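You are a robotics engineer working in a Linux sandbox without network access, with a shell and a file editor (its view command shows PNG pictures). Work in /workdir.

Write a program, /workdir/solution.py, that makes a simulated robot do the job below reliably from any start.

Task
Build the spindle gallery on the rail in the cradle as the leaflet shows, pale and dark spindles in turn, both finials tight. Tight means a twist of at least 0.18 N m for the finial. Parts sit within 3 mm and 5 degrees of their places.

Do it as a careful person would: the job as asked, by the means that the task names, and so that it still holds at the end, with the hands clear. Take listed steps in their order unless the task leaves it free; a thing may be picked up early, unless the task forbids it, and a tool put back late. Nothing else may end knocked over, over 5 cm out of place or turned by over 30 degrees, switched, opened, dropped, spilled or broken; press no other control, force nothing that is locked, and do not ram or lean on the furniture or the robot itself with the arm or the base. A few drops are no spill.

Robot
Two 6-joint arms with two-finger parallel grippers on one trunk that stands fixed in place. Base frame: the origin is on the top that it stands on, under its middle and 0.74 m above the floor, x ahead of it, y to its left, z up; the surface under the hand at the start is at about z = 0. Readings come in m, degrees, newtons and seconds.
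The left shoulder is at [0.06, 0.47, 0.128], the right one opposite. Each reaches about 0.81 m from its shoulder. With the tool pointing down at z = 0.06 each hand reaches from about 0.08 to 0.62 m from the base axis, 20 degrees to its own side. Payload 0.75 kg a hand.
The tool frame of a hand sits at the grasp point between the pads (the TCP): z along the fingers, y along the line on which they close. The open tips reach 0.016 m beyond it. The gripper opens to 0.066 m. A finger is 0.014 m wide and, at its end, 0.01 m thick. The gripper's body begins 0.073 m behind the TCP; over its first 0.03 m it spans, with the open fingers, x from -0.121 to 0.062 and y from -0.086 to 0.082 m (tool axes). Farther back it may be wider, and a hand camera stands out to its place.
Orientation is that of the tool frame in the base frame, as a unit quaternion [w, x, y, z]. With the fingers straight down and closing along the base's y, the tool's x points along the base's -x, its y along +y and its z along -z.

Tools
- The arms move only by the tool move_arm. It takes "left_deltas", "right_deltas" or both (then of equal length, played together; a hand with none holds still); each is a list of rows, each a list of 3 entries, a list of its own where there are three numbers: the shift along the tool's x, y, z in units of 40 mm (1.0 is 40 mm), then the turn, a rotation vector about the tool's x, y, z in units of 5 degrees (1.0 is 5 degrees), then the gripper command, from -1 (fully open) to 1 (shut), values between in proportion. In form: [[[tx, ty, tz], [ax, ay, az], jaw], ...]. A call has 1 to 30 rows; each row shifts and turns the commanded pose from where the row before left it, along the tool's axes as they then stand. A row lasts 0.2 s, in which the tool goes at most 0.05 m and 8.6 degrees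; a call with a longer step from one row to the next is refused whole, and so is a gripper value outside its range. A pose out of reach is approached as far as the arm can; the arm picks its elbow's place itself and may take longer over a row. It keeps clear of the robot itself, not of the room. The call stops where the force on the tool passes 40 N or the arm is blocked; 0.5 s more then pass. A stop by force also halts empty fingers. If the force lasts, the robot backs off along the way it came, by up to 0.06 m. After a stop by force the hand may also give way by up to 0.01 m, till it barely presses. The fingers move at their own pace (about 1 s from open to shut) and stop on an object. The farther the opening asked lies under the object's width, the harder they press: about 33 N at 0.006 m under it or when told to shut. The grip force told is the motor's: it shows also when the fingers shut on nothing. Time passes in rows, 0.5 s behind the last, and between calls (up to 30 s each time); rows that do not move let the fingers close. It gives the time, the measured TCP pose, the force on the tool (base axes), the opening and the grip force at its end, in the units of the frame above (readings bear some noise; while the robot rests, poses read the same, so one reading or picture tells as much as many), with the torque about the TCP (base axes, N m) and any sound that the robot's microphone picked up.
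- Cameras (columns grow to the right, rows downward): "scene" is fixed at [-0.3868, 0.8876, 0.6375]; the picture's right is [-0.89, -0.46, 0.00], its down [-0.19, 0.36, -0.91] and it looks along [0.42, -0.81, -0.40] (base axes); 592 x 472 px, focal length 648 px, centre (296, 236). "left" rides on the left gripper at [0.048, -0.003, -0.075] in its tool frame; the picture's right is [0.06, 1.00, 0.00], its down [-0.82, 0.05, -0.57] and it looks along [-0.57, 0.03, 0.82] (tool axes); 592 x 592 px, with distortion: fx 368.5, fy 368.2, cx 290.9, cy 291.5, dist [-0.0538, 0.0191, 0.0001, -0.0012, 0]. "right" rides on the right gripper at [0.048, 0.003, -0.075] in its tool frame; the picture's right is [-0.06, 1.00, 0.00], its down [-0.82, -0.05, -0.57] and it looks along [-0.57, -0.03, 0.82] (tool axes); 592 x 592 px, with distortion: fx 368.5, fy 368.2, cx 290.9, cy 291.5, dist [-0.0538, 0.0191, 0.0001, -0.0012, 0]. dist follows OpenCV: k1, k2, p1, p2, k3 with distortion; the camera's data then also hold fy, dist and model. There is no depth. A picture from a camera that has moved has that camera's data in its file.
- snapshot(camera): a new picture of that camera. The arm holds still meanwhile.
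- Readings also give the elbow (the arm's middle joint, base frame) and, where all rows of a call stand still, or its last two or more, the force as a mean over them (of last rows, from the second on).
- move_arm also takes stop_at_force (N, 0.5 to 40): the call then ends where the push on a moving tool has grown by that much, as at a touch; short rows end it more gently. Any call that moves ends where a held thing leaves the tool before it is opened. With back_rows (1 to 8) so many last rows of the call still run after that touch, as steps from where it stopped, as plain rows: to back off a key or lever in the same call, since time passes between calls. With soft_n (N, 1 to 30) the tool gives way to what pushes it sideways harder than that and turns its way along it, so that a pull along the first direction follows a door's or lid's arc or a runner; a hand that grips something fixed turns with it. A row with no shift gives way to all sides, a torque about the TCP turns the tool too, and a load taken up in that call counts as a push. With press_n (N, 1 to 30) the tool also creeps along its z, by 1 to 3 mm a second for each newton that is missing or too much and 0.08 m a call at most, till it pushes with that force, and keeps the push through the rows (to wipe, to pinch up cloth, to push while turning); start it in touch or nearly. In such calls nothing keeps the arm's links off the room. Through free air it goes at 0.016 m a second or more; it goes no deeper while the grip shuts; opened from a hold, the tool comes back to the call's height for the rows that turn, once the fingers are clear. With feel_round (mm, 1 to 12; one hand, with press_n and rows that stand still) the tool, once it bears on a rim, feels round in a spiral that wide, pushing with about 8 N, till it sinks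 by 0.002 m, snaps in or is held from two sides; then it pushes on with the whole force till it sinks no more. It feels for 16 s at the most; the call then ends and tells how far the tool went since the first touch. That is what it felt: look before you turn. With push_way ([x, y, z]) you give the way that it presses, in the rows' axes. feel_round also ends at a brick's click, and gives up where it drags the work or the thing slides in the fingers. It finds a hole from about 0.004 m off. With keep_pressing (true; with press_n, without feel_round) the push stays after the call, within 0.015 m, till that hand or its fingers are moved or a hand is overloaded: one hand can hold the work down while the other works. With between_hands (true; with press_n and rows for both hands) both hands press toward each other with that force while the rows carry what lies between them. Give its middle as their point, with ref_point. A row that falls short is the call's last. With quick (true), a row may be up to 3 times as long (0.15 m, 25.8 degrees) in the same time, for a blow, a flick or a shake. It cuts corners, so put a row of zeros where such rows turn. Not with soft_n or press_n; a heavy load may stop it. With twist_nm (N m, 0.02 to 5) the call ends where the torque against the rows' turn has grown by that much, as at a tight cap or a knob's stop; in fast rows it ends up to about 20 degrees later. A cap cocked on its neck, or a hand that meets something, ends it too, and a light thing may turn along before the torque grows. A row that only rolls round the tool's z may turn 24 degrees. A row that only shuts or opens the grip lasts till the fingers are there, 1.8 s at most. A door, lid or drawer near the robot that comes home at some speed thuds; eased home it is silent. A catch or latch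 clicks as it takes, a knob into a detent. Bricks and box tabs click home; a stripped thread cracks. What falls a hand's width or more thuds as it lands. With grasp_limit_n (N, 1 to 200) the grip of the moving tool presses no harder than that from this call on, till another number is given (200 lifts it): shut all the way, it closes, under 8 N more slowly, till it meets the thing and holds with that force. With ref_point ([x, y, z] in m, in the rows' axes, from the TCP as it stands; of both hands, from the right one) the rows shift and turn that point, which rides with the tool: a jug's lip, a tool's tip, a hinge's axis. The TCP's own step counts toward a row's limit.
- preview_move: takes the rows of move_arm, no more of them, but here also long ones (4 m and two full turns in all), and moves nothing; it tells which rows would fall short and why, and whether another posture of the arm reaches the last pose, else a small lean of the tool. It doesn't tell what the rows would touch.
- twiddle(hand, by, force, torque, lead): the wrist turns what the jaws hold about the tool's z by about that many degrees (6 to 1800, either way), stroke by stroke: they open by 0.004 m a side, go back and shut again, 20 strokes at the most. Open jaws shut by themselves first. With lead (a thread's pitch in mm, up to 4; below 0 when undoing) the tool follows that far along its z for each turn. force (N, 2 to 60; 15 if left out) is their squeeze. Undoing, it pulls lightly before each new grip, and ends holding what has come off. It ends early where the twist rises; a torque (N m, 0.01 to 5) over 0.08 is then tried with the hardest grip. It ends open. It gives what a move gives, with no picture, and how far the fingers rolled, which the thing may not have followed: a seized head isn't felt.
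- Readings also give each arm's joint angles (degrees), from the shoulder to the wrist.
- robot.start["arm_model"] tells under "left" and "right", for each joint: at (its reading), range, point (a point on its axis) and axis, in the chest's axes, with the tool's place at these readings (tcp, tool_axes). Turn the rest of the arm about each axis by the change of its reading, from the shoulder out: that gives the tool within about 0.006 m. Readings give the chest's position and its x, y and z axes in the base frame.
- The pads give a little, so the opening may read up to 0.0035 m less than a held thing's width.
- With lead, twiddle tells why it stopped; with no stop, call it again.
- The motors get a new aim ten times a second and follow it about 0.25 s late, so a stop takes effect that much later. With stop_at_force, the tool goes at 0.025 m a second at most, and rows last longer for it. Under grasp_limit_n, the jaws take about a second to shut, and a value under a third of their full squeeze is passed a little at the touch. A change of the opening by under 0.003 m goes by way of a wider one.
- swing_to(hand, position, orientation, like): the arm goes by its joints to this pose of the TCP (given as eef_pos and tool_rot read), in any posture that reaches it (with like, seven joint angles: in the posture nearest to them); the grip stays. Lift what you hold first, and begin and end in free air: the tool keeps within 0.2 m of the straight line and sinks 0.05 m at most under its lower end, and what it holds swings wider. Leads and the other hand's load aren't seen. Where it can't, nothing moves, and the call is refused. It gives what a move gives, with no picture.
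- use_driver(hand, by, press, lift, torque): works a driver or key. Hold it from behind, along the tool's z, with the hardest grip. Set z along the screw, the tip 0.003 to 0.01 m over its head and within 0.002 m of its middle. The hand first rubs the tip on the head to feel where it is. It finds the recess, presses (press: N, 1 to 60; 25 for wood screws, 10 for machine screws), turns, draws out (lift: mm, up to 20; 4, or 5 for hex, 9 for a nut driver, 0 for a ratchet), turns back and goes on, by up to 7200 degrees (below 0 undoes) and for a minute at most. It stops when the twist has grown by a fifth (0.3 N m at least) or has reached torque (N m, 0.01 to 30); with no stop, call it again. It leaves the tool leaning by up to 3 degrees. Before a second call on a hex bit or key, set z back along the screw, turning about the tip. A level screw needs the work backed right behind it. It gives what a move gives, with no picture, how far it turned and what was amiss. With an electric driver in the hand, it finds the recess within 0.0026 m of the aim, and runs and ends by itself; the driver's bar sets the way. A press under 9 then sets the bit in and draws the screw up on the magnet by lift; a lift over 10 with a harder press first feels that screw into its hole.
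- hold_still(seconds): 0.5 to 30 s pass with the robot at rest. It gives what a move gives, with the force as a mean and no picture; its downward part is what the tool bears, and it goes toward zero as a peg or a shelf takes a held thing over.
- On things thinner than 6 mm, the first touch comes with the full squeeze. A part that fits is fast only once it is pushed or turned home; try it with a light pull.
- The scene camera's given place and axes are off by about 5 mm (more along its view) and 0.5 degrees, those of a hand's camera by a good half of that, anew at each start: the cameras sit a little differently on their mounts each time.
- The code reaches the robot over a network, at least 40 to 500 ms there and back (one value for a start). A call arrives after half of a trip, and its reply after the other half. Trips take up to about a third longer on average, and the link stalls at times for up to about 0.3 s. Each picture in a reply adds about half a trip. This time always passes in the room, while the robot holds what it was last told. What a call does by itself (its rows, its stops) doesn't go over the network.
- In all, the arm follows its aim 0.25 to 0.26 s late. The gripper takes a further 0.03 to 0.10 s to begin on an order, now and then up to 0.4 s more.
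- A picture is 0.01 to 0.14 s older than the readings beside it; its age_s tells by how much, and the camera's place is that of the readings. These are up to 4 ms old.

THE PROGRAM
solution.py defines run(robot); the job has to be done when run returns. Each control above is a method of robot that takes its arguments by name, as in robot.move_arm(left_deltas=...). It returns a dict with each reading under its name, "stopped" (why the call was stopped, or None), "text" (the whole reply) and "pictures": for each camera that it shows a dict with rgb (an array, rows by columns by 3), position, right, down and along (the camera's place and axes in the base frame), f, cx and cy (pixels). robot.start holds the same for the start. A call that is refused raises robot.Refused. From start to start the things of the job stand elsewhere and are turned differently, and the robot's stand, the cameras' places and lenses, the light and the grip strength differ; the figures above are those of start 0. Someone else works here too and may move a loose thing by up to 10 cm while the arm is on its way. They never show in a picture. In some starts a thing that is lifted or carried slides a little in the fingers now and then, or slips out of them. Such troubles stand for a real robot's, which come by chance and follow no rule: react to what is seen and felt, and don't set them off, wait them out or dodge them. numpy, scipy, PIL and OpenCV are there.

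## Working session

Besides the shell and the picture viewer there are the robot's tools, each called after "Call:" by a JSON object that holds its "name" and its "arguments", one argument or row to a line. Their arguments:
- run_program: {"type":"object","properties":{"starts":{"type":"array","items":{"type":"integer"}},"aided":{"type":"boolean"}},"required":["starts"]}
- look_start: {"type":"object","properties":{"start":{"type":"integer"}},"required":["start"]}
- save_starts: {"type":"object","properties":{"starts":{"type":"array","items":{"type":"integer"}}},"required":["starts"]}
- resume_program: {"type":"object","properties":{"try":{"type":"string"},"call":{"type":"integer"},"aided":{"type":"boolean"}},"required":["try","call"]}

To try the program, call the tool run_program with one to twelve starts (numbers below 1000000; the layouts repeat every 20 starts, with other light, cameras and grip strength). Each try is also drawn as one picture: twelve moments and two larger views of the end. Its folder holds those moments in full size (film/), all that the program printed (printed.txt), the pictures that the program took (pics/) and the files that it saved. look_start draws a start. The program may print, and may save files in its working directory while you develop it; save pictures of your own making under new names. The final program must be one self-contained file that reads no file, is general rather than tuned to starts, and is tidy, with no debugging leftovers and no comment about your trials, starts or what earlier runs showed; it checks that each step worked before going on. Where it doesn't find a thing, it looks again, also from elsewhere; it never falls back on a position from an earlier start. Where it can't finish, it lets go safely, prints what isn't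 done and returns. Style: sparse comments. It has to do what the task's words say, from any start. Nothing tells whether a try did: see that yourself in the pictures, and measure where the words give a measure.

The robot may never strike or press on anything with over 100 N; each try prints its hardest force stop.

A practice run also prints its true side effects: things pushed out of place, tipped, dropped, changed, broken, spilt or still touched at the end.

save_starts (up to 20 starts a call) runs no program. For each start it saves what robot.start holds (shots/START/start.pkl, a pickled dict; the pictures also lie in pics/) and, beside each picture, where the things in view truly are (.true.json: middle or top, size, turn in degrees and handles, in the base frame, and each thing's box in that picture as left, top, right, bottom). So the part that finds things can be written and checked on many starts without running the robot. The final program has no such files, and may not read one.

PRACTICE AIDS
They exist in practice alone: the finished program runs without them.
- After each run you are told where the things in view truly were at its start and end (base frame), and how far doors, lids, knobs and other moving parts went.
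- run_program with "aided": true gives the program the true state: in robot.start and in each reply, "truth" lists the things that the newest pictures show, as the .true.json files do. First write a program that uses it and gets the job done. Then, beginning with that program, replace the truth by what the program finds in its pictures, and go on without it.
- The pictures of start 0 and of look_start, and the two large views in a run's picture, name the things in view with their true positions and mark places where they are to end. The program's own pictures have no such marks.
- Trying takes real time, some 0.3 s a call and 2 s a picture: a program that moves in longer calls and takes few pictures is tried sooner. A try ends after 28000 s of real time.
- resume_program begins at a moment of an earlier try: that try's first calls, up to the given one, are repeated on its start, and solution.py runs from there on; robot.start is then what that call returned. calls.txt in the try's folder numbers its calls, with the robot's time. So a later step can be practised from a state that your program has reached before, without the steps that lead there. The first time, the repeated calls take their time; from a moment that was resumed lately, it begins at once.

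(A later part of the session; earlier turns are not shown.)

View /workdir/pics/scenes0.png

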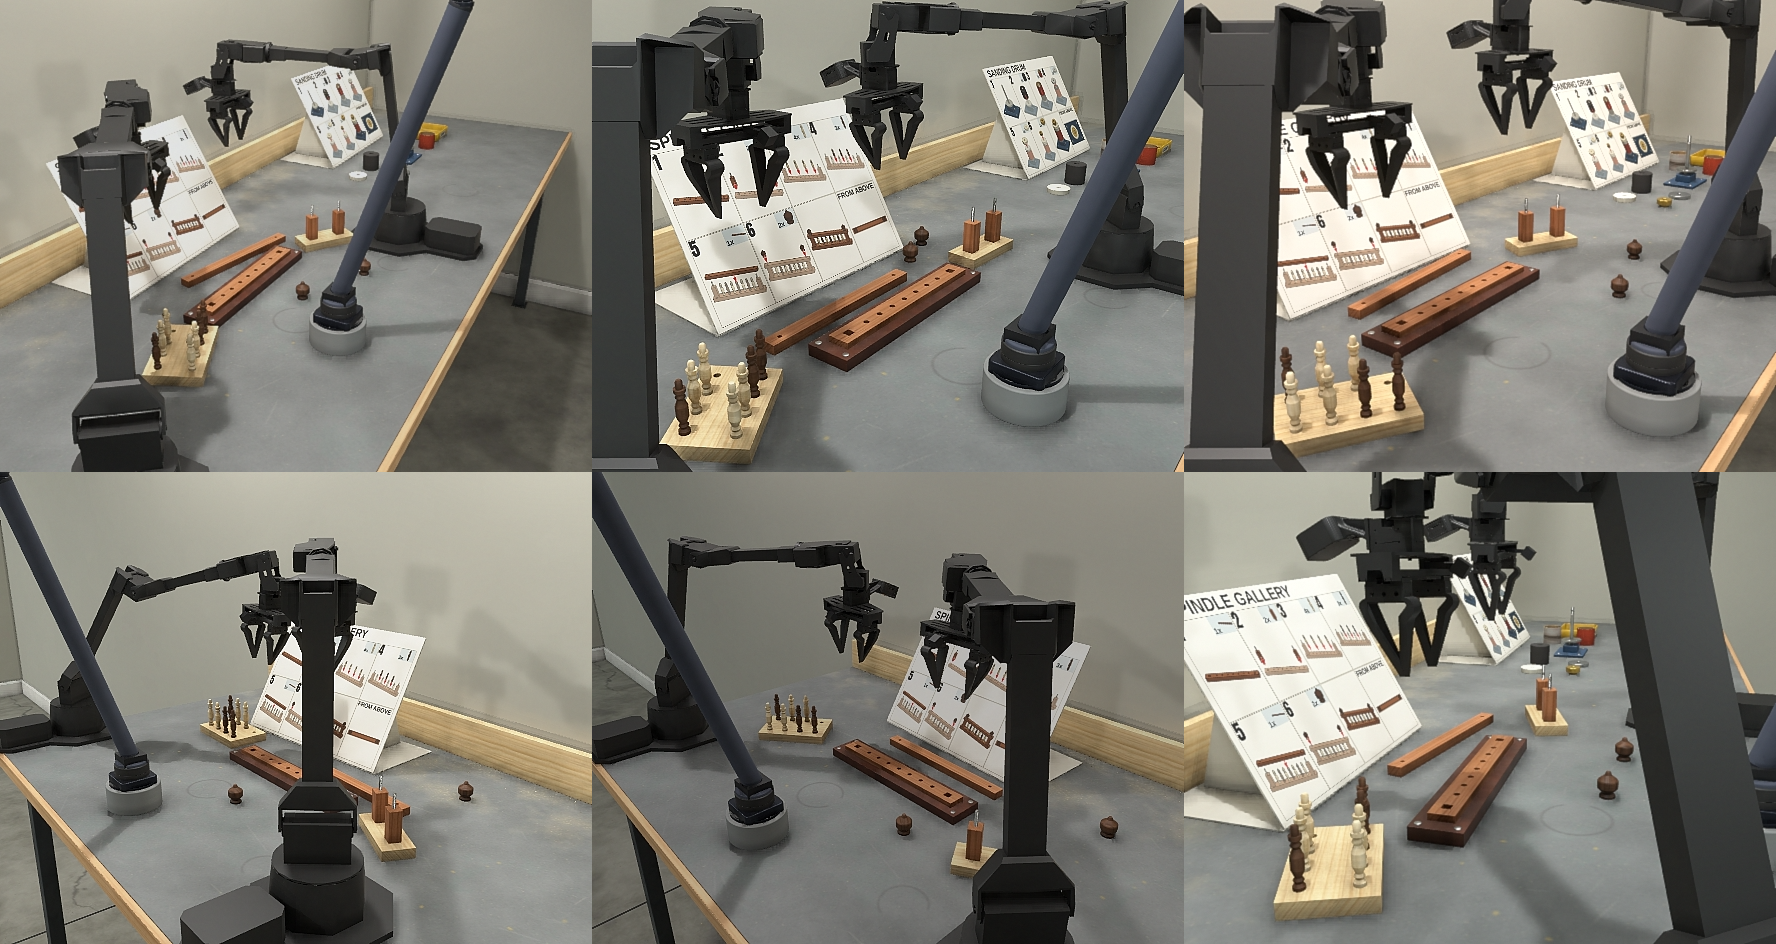

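View /workdir/pics/scenes6.png

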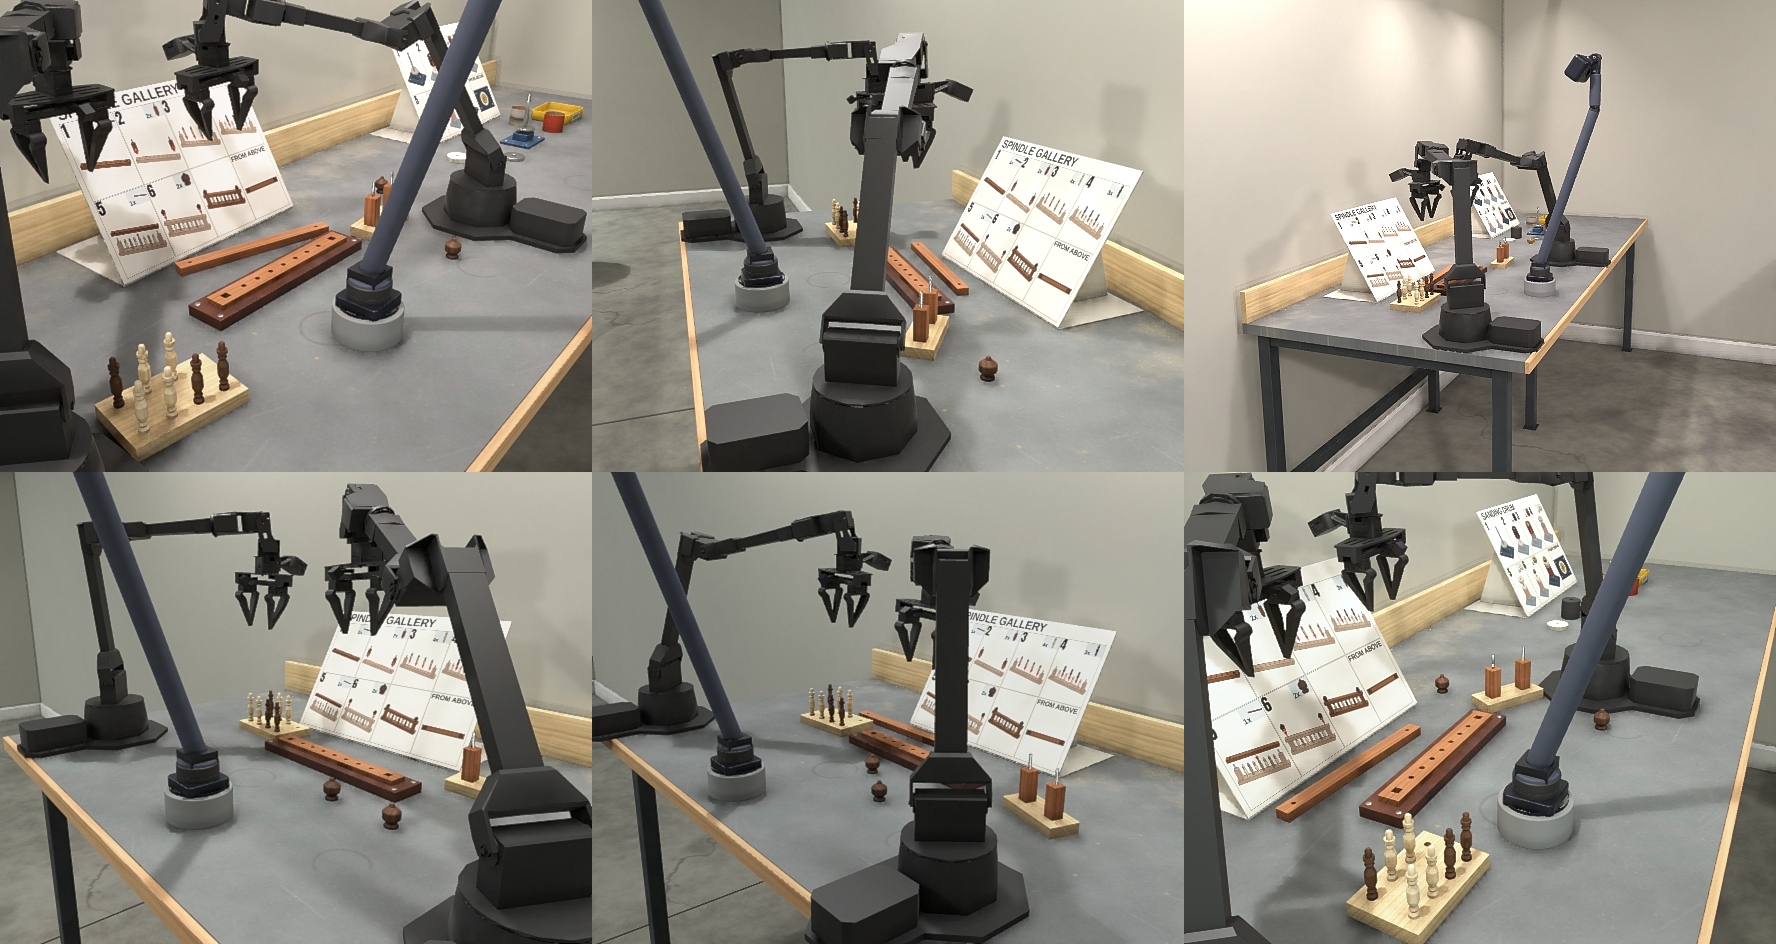

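View /workdir/pics/scenes12.png

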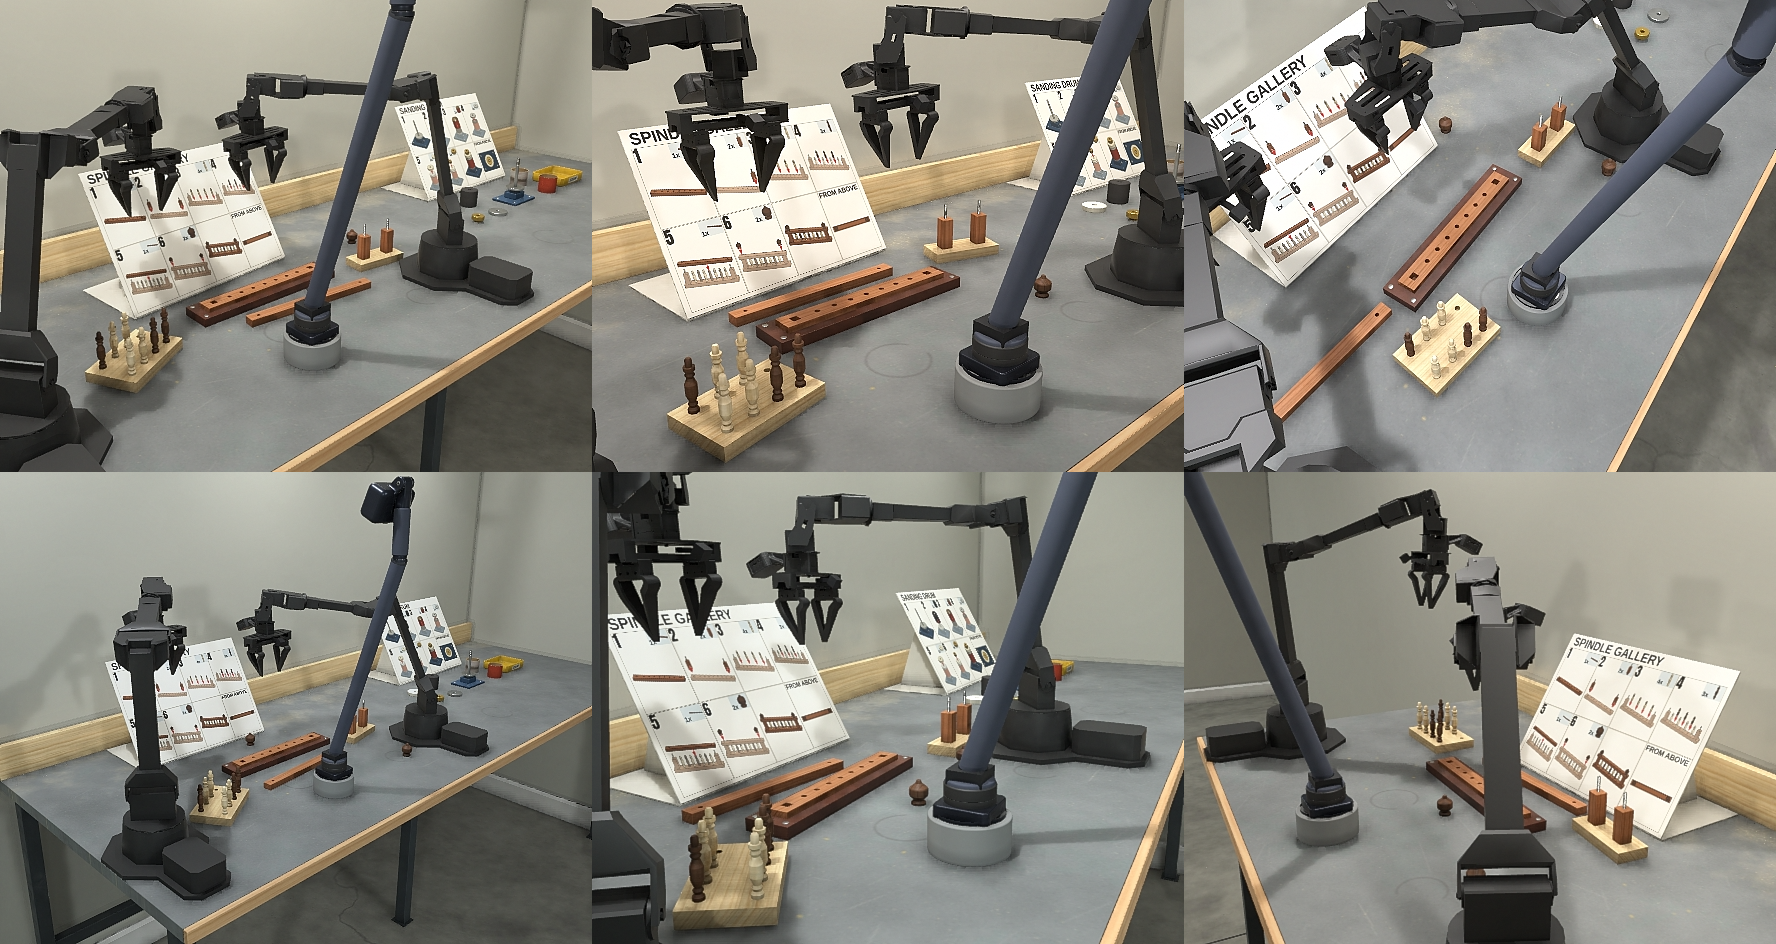

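```bash
cd /workdir; mkdir -p dev; cat > dev/lib0.py <<'E'
import numpy as np, pickle, time
from scipy.spatial.transform import Rotation as Rot
DOWN=np.array([[-1.,0,0],[0,1,0],[0,0,-1]])
def Rz(d): return Rot.from_euler('z',d,degrees=True).as_matrix()
def Ry(d): return Rot.from_euler('y',d,degrees=True).as_matrix()
def Rx(d): return Rot.from_euler('x',d,degrees=True).as_matrix()
def qm(q): return Rot.from_quat([q[1],q[2],q[3],q[0]]).as_matrix()
LOG=[]
class Arm:
    def __init__(s,robot,side):
        s.r=robot;s.side=side;s.take(robot.start);s.cp,s.cR=s.p.copy(),s.R.copy();s.jaw=-1
    def take(s,o):
        s.o=o;s.p=np.array(o[s.side+'_eef_pos']);s.R=qm(o[s.side+'_tool_rot'])
    def rows(s,p0,R0,p,R,jaw,step=0.03,ang=8.,n=None):
        rv=Rot.from_matrix(R0.T@R).as_rotvec()
        if n is None: n=max(1,int(np.ceil(max(np.linalg.norm(p-p0)/step,np.degrees(np.linalg.norm(rv))/ang))))
        out=[];Rc=R0
        for i in range(n):
            out.append([list(map(float,Rc.T@(p-p0)/n/0.04)),list(map(float,np.degrees(rv)/n/5)),jaw])
            Rc=Rc@Rot.from_rotvec(rv/n).as_matrix()
        return out
    def go(s,p,R,jaw=None,base='cmd',step=0.03,n=None,**kw):
        if jaw is not None: s.jaw=jaw
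        p=np.array(p,float)
        p0,R0=(s.cp,s.cR) if base=='cmd' else (s.p,s.R)
        rows=s.rows(p0,R0,p,R,s.jaw,step=step,n=n)
        for i in range(0,len(rows),30):
            o=s.r.move_arm(**{s.side+'_deltas':rows[i:i+30]},**kw)
        s.take(o);s.cp,s.cR=p,R
        print(s.side,'go',np.round(p,4),'err mm',np.round((s.p-p)*1e3,1),'deg',np.round(Rot.from_matrix(s.R@R.T).as_rotvec(degrees=True),2),'F',o[s.side+'_ft_force'],'w',o[s.side+'_width'],o['stopped'],list(o.get('pictures',{})),o['clock'])
        return o
    def snap(s,cam=None,tag=''):
        o=s.r.snapshot(camera=cam or s.side)
        LOG.append((tag,cam or s.side,o))
        return o
def save(): pickle.dump(LOG,open('log.pkl','wb'))
E
cat > dev/e1.py <<'E'
def run(robot):
    print([a for a in dir(robot) if not a.startswith('_')])
    L,R=Arm(robot,'left'),Arm(robot,'right')
    o=R.go([0.3,-0.35,0.25],DOWN)
    print(o['text']); print(o.keys())
    for i in range(3):
        o=R.go(R.cp,R.cR)
    o=L.go([0.27,-0.08,0.22],DOWN@Ry(-15))
    o=L.snap(tag='leaf'); print(o['text']); print(o.keys())
    o=L.go([0.33,0.0,0.18],DOWN@Ry(-15)); L.snap(tag='leaf')
    o=L.go([0.33,-0.15,0.18],DOWN@Ry(-15)); L.snap(tag='leaf')
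    L.go([0.2,-0.088,0.2],DOWN); L.snap(tag='rail')
    L.go([0.22,-0.088,0.1],DOWN); L.snap(tag='rail')
    L.go([0.24,0.0,0.06],DOWN); L.snap(tag='rail')
    L.go([0.2,0.175,0.2],DOWN); L.snap(tag='rack')
    L.go([0.17,0.175,0.13],DOWN); L.snap(tag='rack')
    R.go([0.17,-0.33,0.15],DOWN); R.snap(tag='posts')
    R.go([0.12,-0.104,0.15],DOWN); R.go([0.12,-0.104,0.06],DOWN);R.snap(tag='finial')
    R.go([0.12,-0.104,0.15],DOWN);R.go([0.3,-0.176,0.15],DOWN);R.snap(tag='top')
    save()
E
cat dev/lib0.py dev/e1.py > solution.py
```

```text
(no output)
```

Call:
{"name": "run_program", "arguments": {
  "starts": [0],
  "aided": true
}}

```text
start 0: the program ran to its end; ended at 34 s after 28 calls; force stops 0; side effects: none; picture: runs/003_start0/film.png
truly, at the start (base frame, m): top rail middle [0.324, -0.176, 0.008], turned -102.0 degrees; pale spindle middle [0.158, 0.212, 0.047], turned -65.0 degrees; dark spindle middle [0.188, 0.147, 0.047], turned -65.0 degrees; pale spindle middle [0.173, 0.18, 0.047], turned -65.0 degrees; dark spindle middle [0.203, 0.114, 0.047], turned -65.0 degrees; pale spindle middle [0.239, 0.17, 0.047], turned -65.0 degrees; dark spindle middle [0.209, 0.236, 0.047], turned -65.0 degrees; pale spindle middle [0.224, 0.203, 0.047], turned -65.0 degrees; corner post middle [0.218, -0.329, 0.054], turned -125.0 degrees; corner post middle [0.177, -0.386, 0.054], turned -125.0 degrees; finial middle [0.057, -0.258, 0.018], turned 67.0 degrees; finial middle [0.124, -0.104, 0.018], turned -138.0 degrees; spindle rack middle [0.206, 0.175, 0.01], turned -65.0 degrees; leaflet middle [0.512, -0.12, 0.133], turned -90.0 degrees; bottom rail middle [0.24, -0.088, 0.018], turned -90.0 degrees; post rack middle [0.197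, -0.357, 0.01], turned -125.0 degrees
truly, at the end (base frame, m): top rail middle [0.324, -0.176, 0.008], turned -102.0 degrees; pale spindle middle [0.158, 0.212, 0.047], turned -65.0 degrees; dark spindle middle [0.188, 0.147, 0.047], turned -65.0 degrees; pale spindle middle [0.173, 0.18, 0.047], turned -65.0 degrees; dark spindle middle [0.203, 0.114, 0.047], turned -65.0 degrees; pale spindle middle [0.342, 0.232, 0.007], turned 27.0 degrees; dark spindle middle [0.209, 0.236, 0.047], turned -65.0 degrees; pale spindle middle [0.224, 0.203, 0.047], turned -63.0 degrees; corner post middle [0.218, -0.329, 0.054], turned -125.0 degrees; corner post middle [0.177, -0.386, 0.054], turned -125.0 degrees; finial middle [0.057, -0.258, 0.018], turned 67.0 degrees; bottom rail middle [0.24, -0.088, 0.018], turned -90.0 degrees; spindle rack middle [0.206, 0.175, 0.01], turned -65.0 degrees; leaflet middle [0.512, -0.12, 0.133], turned -90.0 degrees; post rack middle [0.197, -0.357, 0.01], turned -125.0 degrees
, -200.0]
chest position: [-0.0001, -0.0, 0.1282]
chest axes: [[1.0, 0.0, 0.0], [0.0, 1.0, 0.0], [0.0, 0.0, 1.0]]
dict_keys(['stopped', 'text', 'clock', 'left_eef_pos', 'left_tool_rot', 'left_ft_force', 'left_ft_torque', 'left_width', 'left_grasp_force', 'left_joint angles', 'left_elbow', 'right_eef_pos', 'right_tool_rot', 'right_ft_force', 'right_ft_torque', 'right_width', 'right_grasp_force', 'right_joint angles', 'right_elbow', "right joints allow a turn about the tool's z of", 'chest position', 'chest axes', 'truth', 'pictures'])
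right go [ 0.3  -0.35  0.25] err mm [ 4.5  0.9 -1. ] deg [-0.11  0.11  0.  ] F [3.9, 1.6, 1.5] w 0.0662 None [] 2.8
right go [ 0.3  -0.35  0.25] err mm [ 4.3  0.9 -1.1] deg [-0.11  0.11  0.  ] F [5.1, 1.7, 1.3] w 0.0662 None [] 3.8
right go [ 0.3  -0.35  0.25] err mm [ 4.1  0.8 -1.2] deg [-0.11  0.11  0.11] F [4.4, 1.6, 0.5] w 0.0662 None [] 4.8
left go [ 0.27 -0.08  0.22] err mm [19.8 54.  10.2] deg [-1.36  3.75 -0.18] F [-0.4, -0.1, 1.4] w 0.0662 None [] 7.0
taken
dict_keys(['stopped', 'text', 'taken', 'truth', 'pictures'])
left go [0.33 0.   0.18] err mm [ 14.3  50.2 -16.6] deg [1.27 5.13 0.05] F [4.4, -8.5, 2.0] w 0.0662 None [] 9.2
left go [ 0.33 -0.15  0.18] err mm [ 16.3 125.4   0.2] deg [-0.27  3.86  0.31] F [-1.8, 4.0, 0.1] w 0.0662 None [] 11.2
left go [ 0.2   -0.088  0.2  ] err mm [ 21.1 124.6  -6.7] deg [1.49 4.13 0.23] F [4.1, -7.6, 2.8] w 0.0662 None [] 13.6
left go [ 0.22  -0.088  0.1  ] err mm [  9.7 125.8  11.9] deg [-0.46  3.67  0.11] F [0.4, 0.2, 1.4] w 0.0662 None [] 15.7
left go [0.24 0.   0.06] err mm [  5.7 125.1  -4.2] deg [1.15 4.7  0.11] F [2.6, -5.7, -0.3] w 0.0662 None [] 17.8
left go [0.2   0.175 0.2  ] err mm [ 18.  124.6   2.5] deg [-0.23  4.36  0.23] F [2.9, -3.6, 1.1] w 0.0662 None [] 20.7
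left go [0.17  0.175 0.13 ] err mm [ 13.  126.2   8.1] deg [0.23 4.36 0.23] F [2.9, -2.9, 1.2] w 0.0662 None [] 22.6
right go [ 0.17 -0.33  0.15] err mm [0.6 1.  1.1] deg [-0.34 -0.11 -0.11] F [3.4, 2.8, 1.8] w 0.0662 None [] 25.1
right go [ 0.12  -0.104  0.15 ] err mm [ 0.8 -4.3 -1.3] deg [-0.23 -0.69  0.  ] F [0.2, -4.3, -1.7] w 0.0662 None [] 28.0
right go [ 0.12  -0.104  0.06 ] err mm [1.1 0.4 5.5] deg [ 0.23 -0.8   0.23] F [-0.7, 0.9, 1.9] w 0.0662 None [] 29.4
right go [ 0.12  -0.104  0.15 ] err mm [  0.7  -3.8 -13.8] deg [-1.95 -0.46  0.  ] F [0.6, 0.5, -3.0] w 0.0662 None [] 31.3
right go [ 0.3   -0.176  0.15 ] err mm [-2.8 -2.8  1. ] deg [-0.34 -0.57  0.11] F [-3.6, -3.8, -2.9] w 0.0662 None [] 33.5
```

```bash
cd /workdir/runs/003_start0; ls . pics film; head -c 3500 printed.txt; echo; head -c 2500 calls.txt
```

```text
.:
calls.txt
film
film.png
log.pkl
pics
printed.txt
solution.py

film:
00_0s.png
01_7s.png
02_7s.png
03_14s.png
04_14s.png
05_21s.png
06_21s.png
07_28s.png
08_28s.png
09_34s.png
10_34s.png
11_34s.png

pics:
000_left.json
000_left.png
000_right.json
000_right.png
000_scene.json
000_scene.png
007_left.json
007_left.png
009_left.json
009_left.png
011_left.json
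011_left.png
014_left.json
014_left.png
016_left.json
016_left.png
018_left.json
018_left.png
021_left.json
021_left.png
023_left.json
023_left.png
025_right.json
025_right.png
029_right.json
029_right.png
033_right.json
033_right.png
['Refused', 'start']
right go [ 0.3  -0.35  0.25] err mm [ 5.4  1.1 -0.7] deg [ 0.   -0.11  0.11] F [4.1, 1.9, 1.6] w 0.0662 None [] 1.7
clock: 1.7
left_eef_pos: [0.3391, 0.1017, 0.2219]
left_tool_rot: [-0.005, 0.001, 1.0, 0.004]
left_ft_force: [0.0, -0.1, 0.4]
left_ft_torque: [0.07, 0.04, 0.01]
left_width: 0.0662
left_grasp_force: 0.1
left_joint angles: [52.8, 21.9, 0.0, 61.0, 0.2, 97.9, 52.7]
left_elbow: [0.1589, 0.3369, 0.3824]
right_eef_pos: [0.3054, -0.3489, 0.2493]
right_tool_rot: [0.001, -0.001, 1.0, 0.0]
right_ft_force: [4.1, 1.9, 1.6]
right_ft_torque: [0.03, -0.19, 0.0]
right_width: 0.0662
right_grasp_force: 0.0
right_joint angles: [26.2, -16.1, 0.0, 103.0, 0.0, 93.0, 26.1]
right_elbow: [0.0364, -0.4783, 0.4309]
right joints allow a turn about the tool's z of: [140.0, -200.0]
chest position: [-0.0001, -0.0, 0.1282]
chest axes: [[1.0, 0.0, 0.0], [0.0, 1.0, 0.0], [0.0, 0.0, 1.0]]
dict_keys(['stopped', 'text', 'clock', 'left_eef_pos', 'left_tool_rot', 'left_ft_force', 'left_ft_torque', 'left_width', 'left_grasp_force', 'left_joint angles', 'left_elbow', 'right_eef_pos', 'right_tool_rot', 'right_ft_force', 'right_ft_torque', 'right_width', 'right_grasp_force', 'right_joint angles', 'right_elbow', "right joints allow a turn about the tool's z of", 'chest position', 'chest axes', 'truth', 'pictures'])
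right go [ 0.3  -0.35  0.25] err mm [ 4.5  0.9 -1. ] deg [-0.11  0.11  0.  ] F [3.9, 1.6, 1.5] w 0.0662 None [] 2.8
right go [ 0.3  -0.35  0.25] err mm [ 4.3  0.9 -1.1] deg [-0.11  0.11  0.  ] F [5.1, 1.7, 1.3] w 0.0662 None [] 3.8
right go [ 0.3  -0.35  0.25] err mm [ 4.1  0.8 -1.2] deg [-0.11  0.11  0.11] F [4.4, 1.6, 0.5] w 0.0662 None [] 4.8
left go [ 0.27 -0.08  0.22] err mm [19.8 54.  10.2] deg [-1.36  3.75 -0.18] F [-0.4, -0.1, 1.4] w 0.0662 None [] 7.0
taken
dict_keys(['stopped', 'text', 'taken', 'truth', 'pictures'])
left go [0.33 0.   0.18] err mm [ 14.3  50.2 -16.6] deg [1.27 5.13 0.05] F [4.4, -8.5, 2.0] w 0.0662 None [] 9.2
left go [ 0.33 -0.15  0.18] err mm [ 16.3 125.4   0.2] deg [-0.27  3.86  0.31] F [-1.8, 4.0, 0.1] w 0.0662 None [] 11.2
left go [ 0.2   -0.088  0.2  ] err mm [ 21.1 124.6  -6.7] deg [1.49 4.13 0.23] F [4.1, -7.6, 2.8] w 0.0662 None [] 13.6
left go [ 0.22  -0.088  0.1  ] err mm [  9.7 125.8  11.9] deg [-0.46  3.67  0.11] F [0.4, 0.2, 1.4] w 0.0662 None [] 15.7
left go [0.24 0.   0.06] err mm [  5.7 125.1  -4.2] deg [1.15 4.7  0.11] F [2.6, -5.7, -0.3] w 0.0662 None [] 17.8
left go [0.2   0.175 0.2  ] err mm [ 18.  124.6   2.5] deg [-0.23  4.36  0.23] F [2.9, -3.6, 1.1] w 0.0662 None [] 20.7
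left go [0.17  0.175 0.13 ] err mm [ 13.  126.2   8.1] deg [0.23 4.36 0.23] F [2.9, -2.9, 1.2] w 0.0662 None [] 22.6
right go [ 0.17 -0.33  0.15] err mm [0.6 1.  1.1] deg [-0.34 -0.11 -0.11] F [3.4, 2.8, 1.8] w 0.0662 None [] 25.1
right go [ 0.12  -0.104  0.15 ] err mm [ 0.8 -4.3 -1.3] deg [-0.23 -0.69  0.  ] F [0.2, -4.3, -1.7] w 0.0662 None [] 28.0
right go [ 0.12  -0.104  0.06 ] err mm [1.1 0.4 5.5] deg [ 0.23 -0.8   0.23] F [-0.7, 0.9, 1.9] w 0.0662 None [] 29.4
right go [ 0.12  -0.104  0.15 ] err mm [  0.7  -3.8 -13.8] deg [-1.95 -0.46  0.  ] F [0.6, 0.5, -3.0] w 0.0662 None [] 31.3
right go [ 0.3   -0.176  0.15 ] err mm [-2.8 -2.8  1. ] deg [-0.34 -0.57  0.11] F [-3.6, -3.8, -2.9] w 0.0662 None [] 33.5

1 1.7 s move_arm
2 2.8 s move_arm
3 3.8 s move_arm
4 4.8 s move_arm
5 7.0 s move_arm
6 7.3 s snapshot
7 9.2 s move_arm
8 9.6 s snapshot
9 11.2 s move_arm
10 11.5 s snapshot
11 13.6 s move_arm
12 13.9 s snapshot
13 15.7 s move_arm
14 16.0 s snapshot
15 17.8 s move_arm
16 18.1 s snapshot
17 20.7 s move_arm
18 21.0 s snapshot
19 22.6 s move_arm
20 22.9 s snapshot
21 25.1 s move_arm
22 25.4 s snapshot
23 28.0 s move_arm
24 29.4 s move_arm
25 29.7 s snapshot
26 31.3 s move_arm
27 33.5 s move_arm
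28 33.9 s snapshot
```

View /workdir/runs/003_start0/film.png

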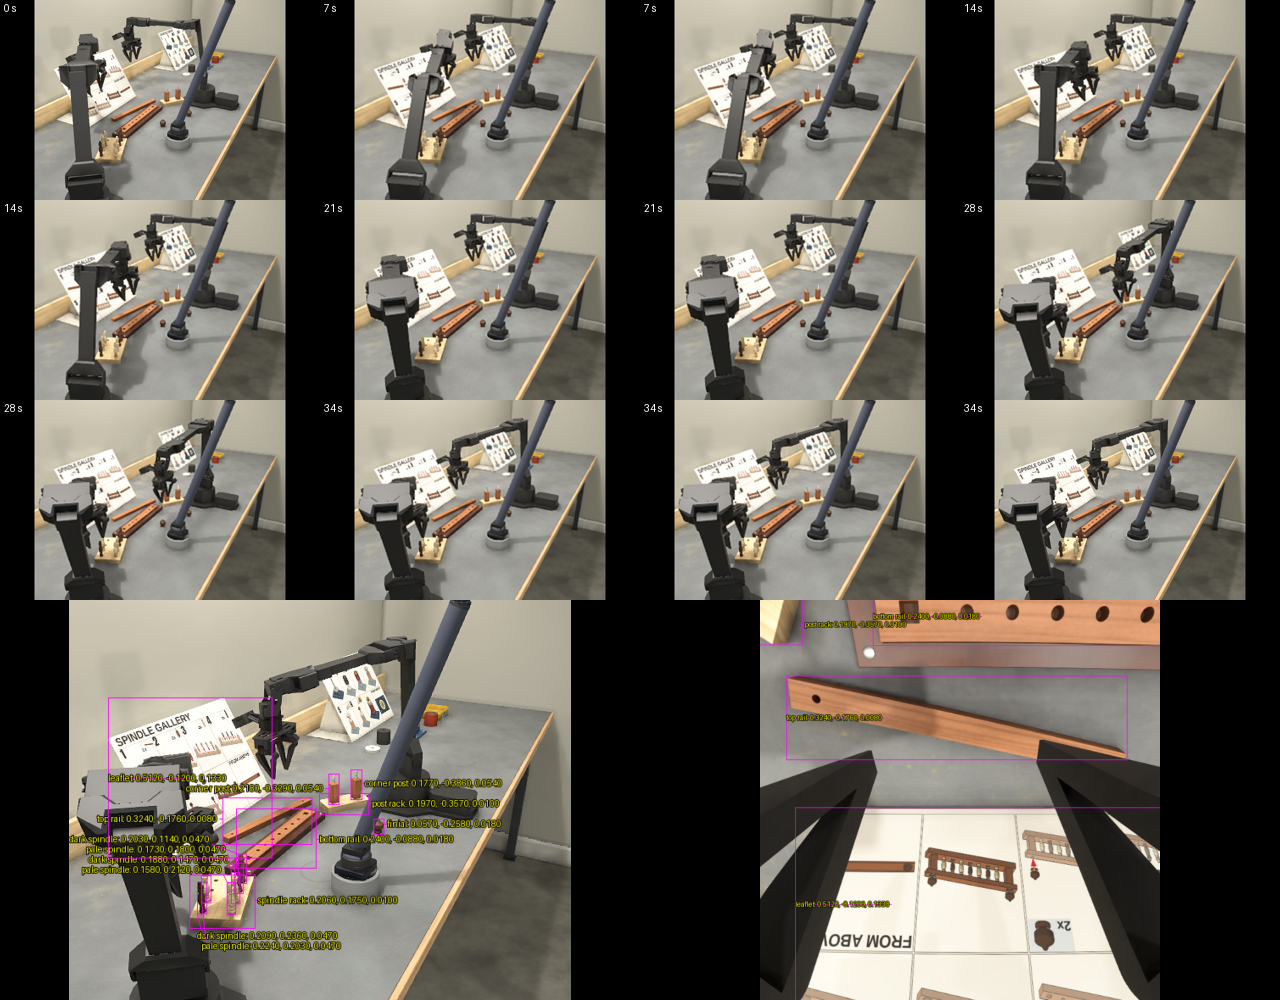

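```bash
cd /workdir; cat > dev/mont.py <<'E'
import sys
from PIL import Image
def mont(files,out,cols=3,rot=False,scale=1):
    ims=[Image.open(f).convert('RGB') if isinstance(f,str) else Image.fromarray(f) for f in files]
    if rot: ims=[i.rotate(180) for i in ims]
    if scale!=1: ims=[i.resize((int(i.width*scale),int(i.height*scale)),Image.LANCZOS) for i in ims]
    w=max(i.width for i in ims);h=max(i.height for i in ims)
    cols=min(cols,len(ims))
    W=Image.new('RGB',(w*cols,h*((len(ims)+cols-1)//cols)))
    for k,i in enumerate(ims): W.paste(i,(w*(k%cols),h*(k//cols)))
    W.save(out)
if __name__=='__main__':
    mont(sys.argv[3:],sys.argv[1],int(sys.argv[2]),True)
E
cd runs/003_start0/pics; python3 /workdir/dev/mont.py /workdir/pics/m.png 3 007_left.png 011_left.png 014_left.png 018_left.png 025_right.png 029_right.png
```

```text
(no output)
```

View /workdir/pics/m.png

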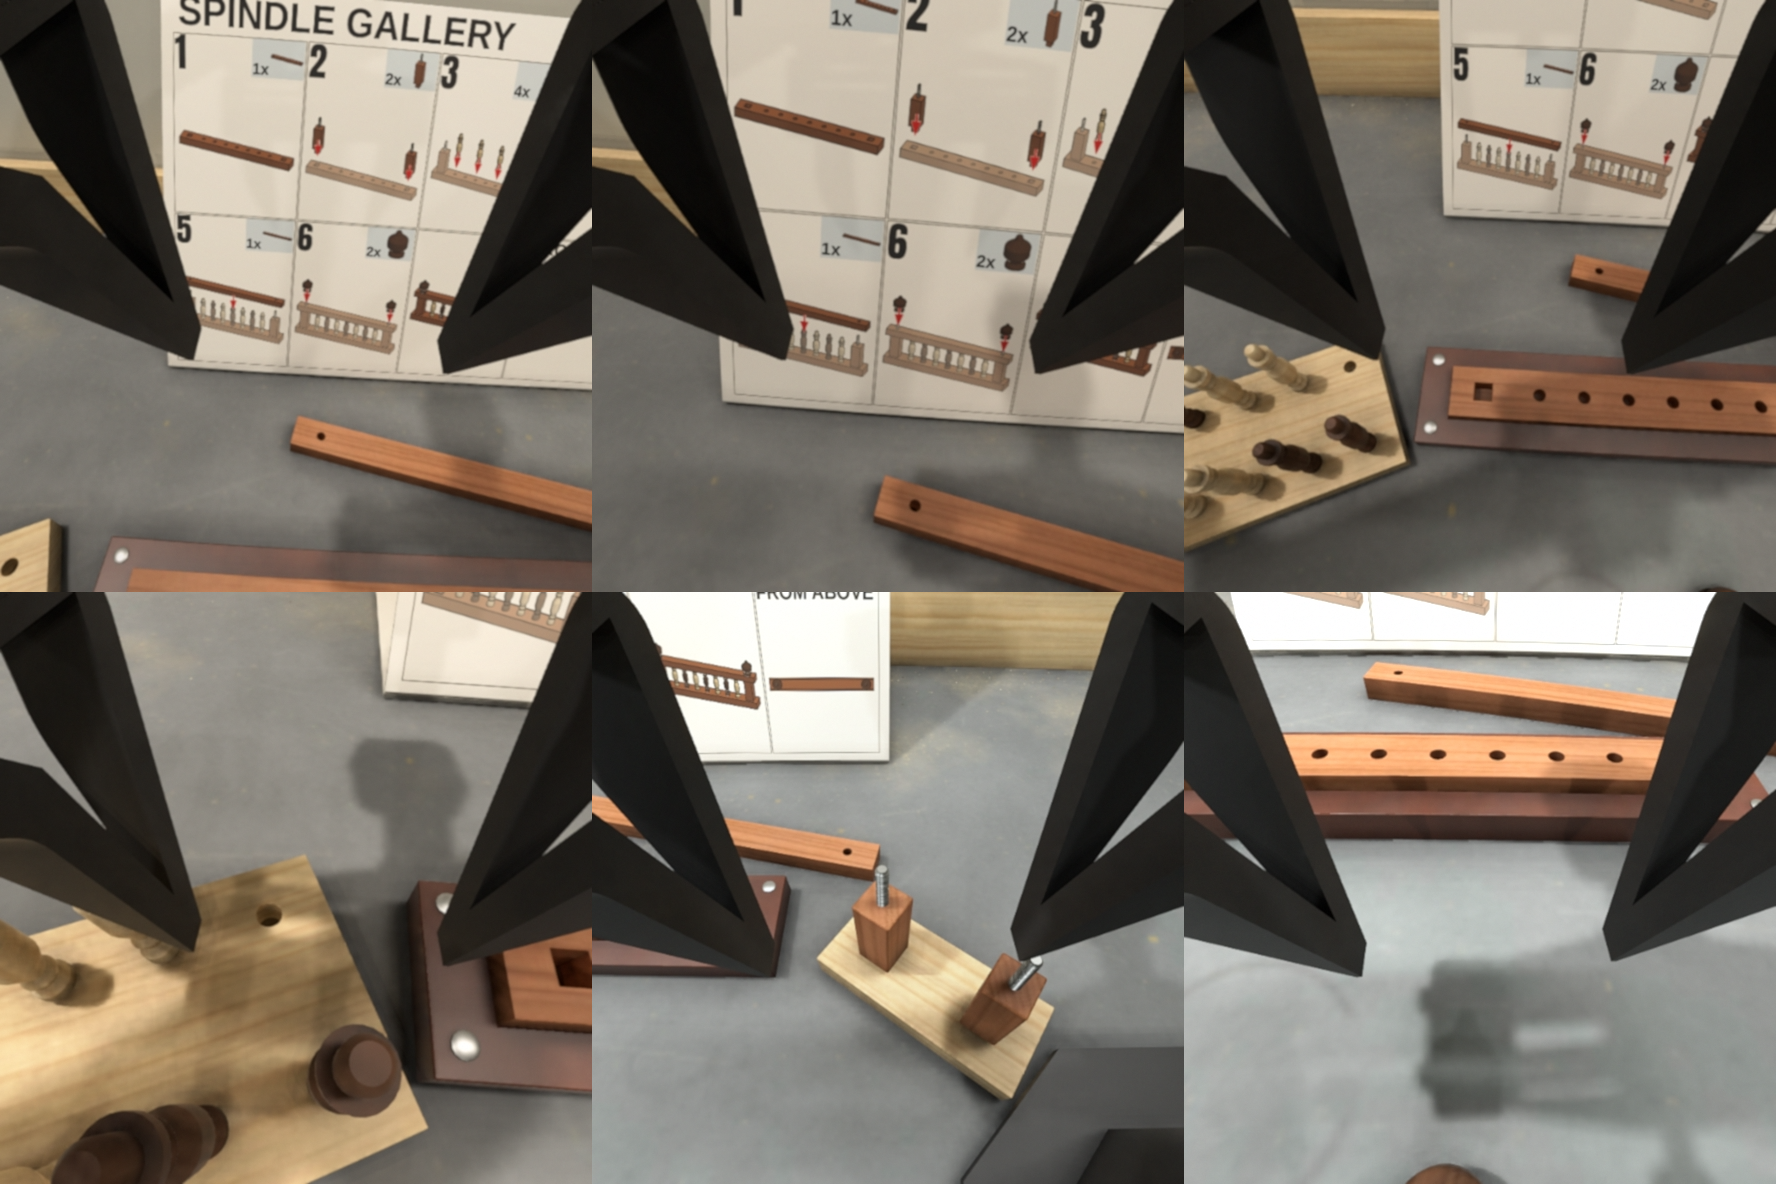

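```bash
cd /workdir; cat > dev/kin.py <<'E'
import numpy as np, pickle, time
from scipy.spatial.transform import Rotation as Rot
DOWN=np.array([[-1.,0,0],[0,1,0],[0,0,-1]])
def Rz(d): return Rot.from_euler('z',d,degrees=True).as_matrix()
def Ry(d): return Rot.from_euler('y',d,degrees=True).as_matrix()
def Rx(d): return Rot.from_euler('x',d,degrees=True).as_matrix()
def qm(q): return Rot.from_quat([q[1],q[2],q[3],q[0]]).as_matrix()
def mq(R):
    q=Rot.from_matrix(R).as_quat(); return [float(q[3]),float(q[0]),float(q[1]),float(q[2])]
A,B,C=0.3059,0.3,0.1998
SH={'left':np.array([0.06,0.47,0.1282]),'right':np.array([0.06,-0.47,0.1282])}
T0=np.array([[0,0,1.],[0,1,0],[-1,0,0]])
def fk(side,q):
    R=Rz(q[0]);U=R@Ry(q[1]);e=SH[side]+A*U[:,2]
    F=U@Ry(q[2]-90);w=e+B*F[:,0]
    H=F@Rx(q[3])@Ry(q[4])@Rx(q[5])
    return w+C*H[:,0],H@T0
def ik(side,p,R):
    w=p-C*R[:,2]-SH[side];d=np.linalg.norm(w)
    if d>A+B-1e-4: return None
    q0=np.degrees(np.arctan2(w[1],w[0]))
    q1=np.degrees(np.arctan2(np.hypot(w[0],w[1]),w[2])-np.arccos((A*A+d*d-B*B)/(2*A*d)))
    q2=180-np.degrees(np.arccos((A*A+B*B-d*d)/(2*A*B)))
    M=(Rz(q0)@Ry(q1+q2-90)).T@R@T0.T
    q4=np.degrees(np.arccos(np.clip(M[0,0],-1,1)))
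    return np.array([q0,q1,q2,np.degrees(np.arctan2(M[1,0],-M[2,0])),q4,np.degrees(np.arctan2(M[0,1],M[0,2]))])
E
cat > dev/lib1.py <<'E'
LOG=[]
class Arm:
    def __init__(s,robot,side):
        s.r=robot;s.side=side;s.take(robot.start);s.cp,s.cR=s.p.copy(),s.R.copy();s.jaw=-1
    def take(s,o):
        s.o=o;s.p=np.array(o[s.side+'_eef_pos']);s.R=qm(o[s.side+'_tool_rot']);s.q=ik(s.side,s.p,s.R)
    def rows(s,p0,R0,p,R,jaw,step=0.03,ang=8.,n=None):
        rv=Rot.from_matrix(R0.T@R).as_rotvec()
        if n is None: n=max(1,int(np.ceil(max(np.linalg.norm(p-p0)/step,np.degrees(np.linalg.norm(rv))/ang))))
        out=[];Rc=R0
        for i in range(n):
            out.append([list(map(float,Rc.T@(p-p0)/n/0.04)),list(map(float,np.degrees(rv)/n/5)),jaw])
            Rc=Rc@Rot.from_rotvec(rv/n).as_matrix()
        return out
    def note(s,o,what):
        s.take(o)
        qc=ik(s.side,s.cp,s.cR)
        LOG.append((what,s.side,dict(o=o,cp=s.cp,cR=s.cR)))
        print(s.side,what,np.round(s.cp,4),'err',np.round((s.p-s.cp)*1e3,1),'dq',None if s.q is None or qc is None else np.round(qc-s.q,2),'F',o[s.side+'_ft_force'],o[s.side+'_ft_torque'],'w',o[s.side+'_width'],o[s.side+'_grasp_force'],o['stopped'],o['clock'])
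    def go(s,p,R,jaw=None,step=0.03,n=None,**kw):
        if jaw is not None: s.jaw=jaw
        p=np.array(p,float)
        assert ik(s.side,p,R) is not None,p
        rows=s.rows(s.cp,s.cR,p,R,s.jaw,step=step,n=n)
        for i in range(0,len(rows),30):
            o=s.r.move_arm(**{s.side+'_deltas':rows[i:i+30]},**kw)
        s.cp,s.cR=p,R
        s.note(o,'go')
        return o
    def swing(s,p,R):
        o=s.r.swing_to(hand=s.side,position=[float(v) for v in p],orientation=mq(R))
        s.cp,s.cR=np.array(p,float),R
        s.note(o,'swing');return o
    def snap(s,cam=None,tag=''):
        o=s.r.snapshot(camera=cam or s.side)
        LOG.append(('snap',cam or s.side,dict(o=o,tag=tag,last=s.o,cp=s.cp,cR=s.cR)))
        return o
def save(): pickle.dump(LOG,open('log.pkl','wb'))
E
cat > dev/t.py <<'E'
exec(open('dev/kin.py').read())
for s in (0,3,7):
  d=pickle.load(open(f'shots/{s}/start.pkl','rb'))
  for side in ('left','right'):
    p=np.array(d[side+'_eef_pos']);R=qm(d[side+'_tool_rot'])
    q=ik(side,p,R);print(q.round(2),d['arm_model'][side]['at'],(fk(side,q)[0]-p).round(5),np.abs(fk(side,q)[1]-R).max())
E
python3 dev/t.py
cat > dev/e2.py <<'E'
def run(robot):
    t=time.time()
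    L,R=Arm(robot,'left'),Arm(robot,'right')
    L.go([0.25,0.25,0.25],DOWN)
    R.go([0.22,-0.1,0.2],DOWN)
    o=robot.preview_move(right_deltas=[[[0,0,0],[0,0,0],-1],[[0,10,0],[0,0,0],-1]]);print(o['text'],o.keys())
    o=R.swing([0.22,-0.1,0.2],DOWN);print(o['text'])
    R.go([0.22,-0.1,0.2],DOWN)
    R.go([0.21,-0.1,0.15],DOWN)
    q0=ik('right',R.cp,R.cR)
    R.snap(tag='base')
    for j in range(6):
        for d in (1,2,3,2,1,0,-1,-2,-3,-2,-1,0):
            q=q0.copy();q[j]+=d*(0.7 if j<3 else 1.0)
            R.go(*fk('right',q))
            if d in (3,0,-3): R.snap(tag=f'j{j} {d}')
    print('real',time.time()-t)
    for yaw,p in ((0,[0.2,-0.09,0.2]),(0,[0.23,-0.17,0.08]),(0,[0.24,-0.21,0.05]),(0,[0.24,-0.1,0.05]),(0,[0.23,-0.02,0.1]),(45,[0.23,-0.12,0.12]),(90,[0.24,-0.13,0.12]),(90,[0.24,-0.2,0.07]),(45,[0.23,-0.15,0.15]),(-45,[0.23,-0.08,0.15]),(-90,[0.24,-0.06,0.15]),(0,[0.2,-0.09,0.2])):
        R.go(p,Rz(yaw)@DOWN);R.snap(tag='view')
    R.go([0.25,-0.3,0.25],DOWN)
    for yaw,p in ((0,[0.2,0.0,0.18]),(0,[0.22,0.0,0.14]),(-45,[0.22,0.0,0.14]),(-90,[0.24,0.0,0.14]),(0,[0.18,0.17,0.2]),(0,[0.18,0.17,0.14]),(-65,[0.2,0.19,0.14])):
        L.go(p,Rz(yaw)@DOWN);L.snap(tag='view')
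    print('real',time.time()-t)
    save()
E
cat dev/kin.py dev/lib1.py dev/e2.py > solution.py
```

```text
[-5.282e+01  3.299e+01  4.994e+01  7.000e-02  9.773e+01 -5.269e+01] [52.78, 21.86, 0.0, 61.01, 0.02, 97.9, 52.66] [ 0. -0. -0.] 2.220446049250313e-16
[16.9  20.09 68.6  -0.2  91.86 16.89] [16.86, 8.92, 0.0, 79.69, -0.15, 92.04, 16.76] [ 0.  0. -0.] 3.3306690738754696e-16
[-5.4320e+01  4.0930e+01  3.7150e+01 -1.0000e-02  1.0249e+02 -5.4210e+01] [54.3, 29.97, 0.0, 47.89, 0.06, 102.86, 54.18] [ 0. -0.  0.] 4.440892098500626e-16
[5.030e+01 1.997e+01 6.208e+01 6.000e-02 9.859e+01 5.008e+01] [50.34, 8.78, 0.0, 73.25, 0.05, 98.7, 50.15] [-0. -0.  0.] 6.661338147750939e-16
[-1.770e+01 -1.880e+00  8.866e+01  4.000e-02  9.384e+01 -1.769e+01] [17.66, -13.06, 0.0, 99.81, 0.01, 93.94, 17.57] [0. 0. 0.] 3.3306690738754696e-16
[ 6.234e+01  4.696e+01  1.735e+01 -7.000e-02  1.163e+02  6.219e+01] [62.33, 35.91, 0.0, 28.22, 0.04, 116.59, 62.2] [ 0.  0. -0.] 3.5908775952719907e-16
```

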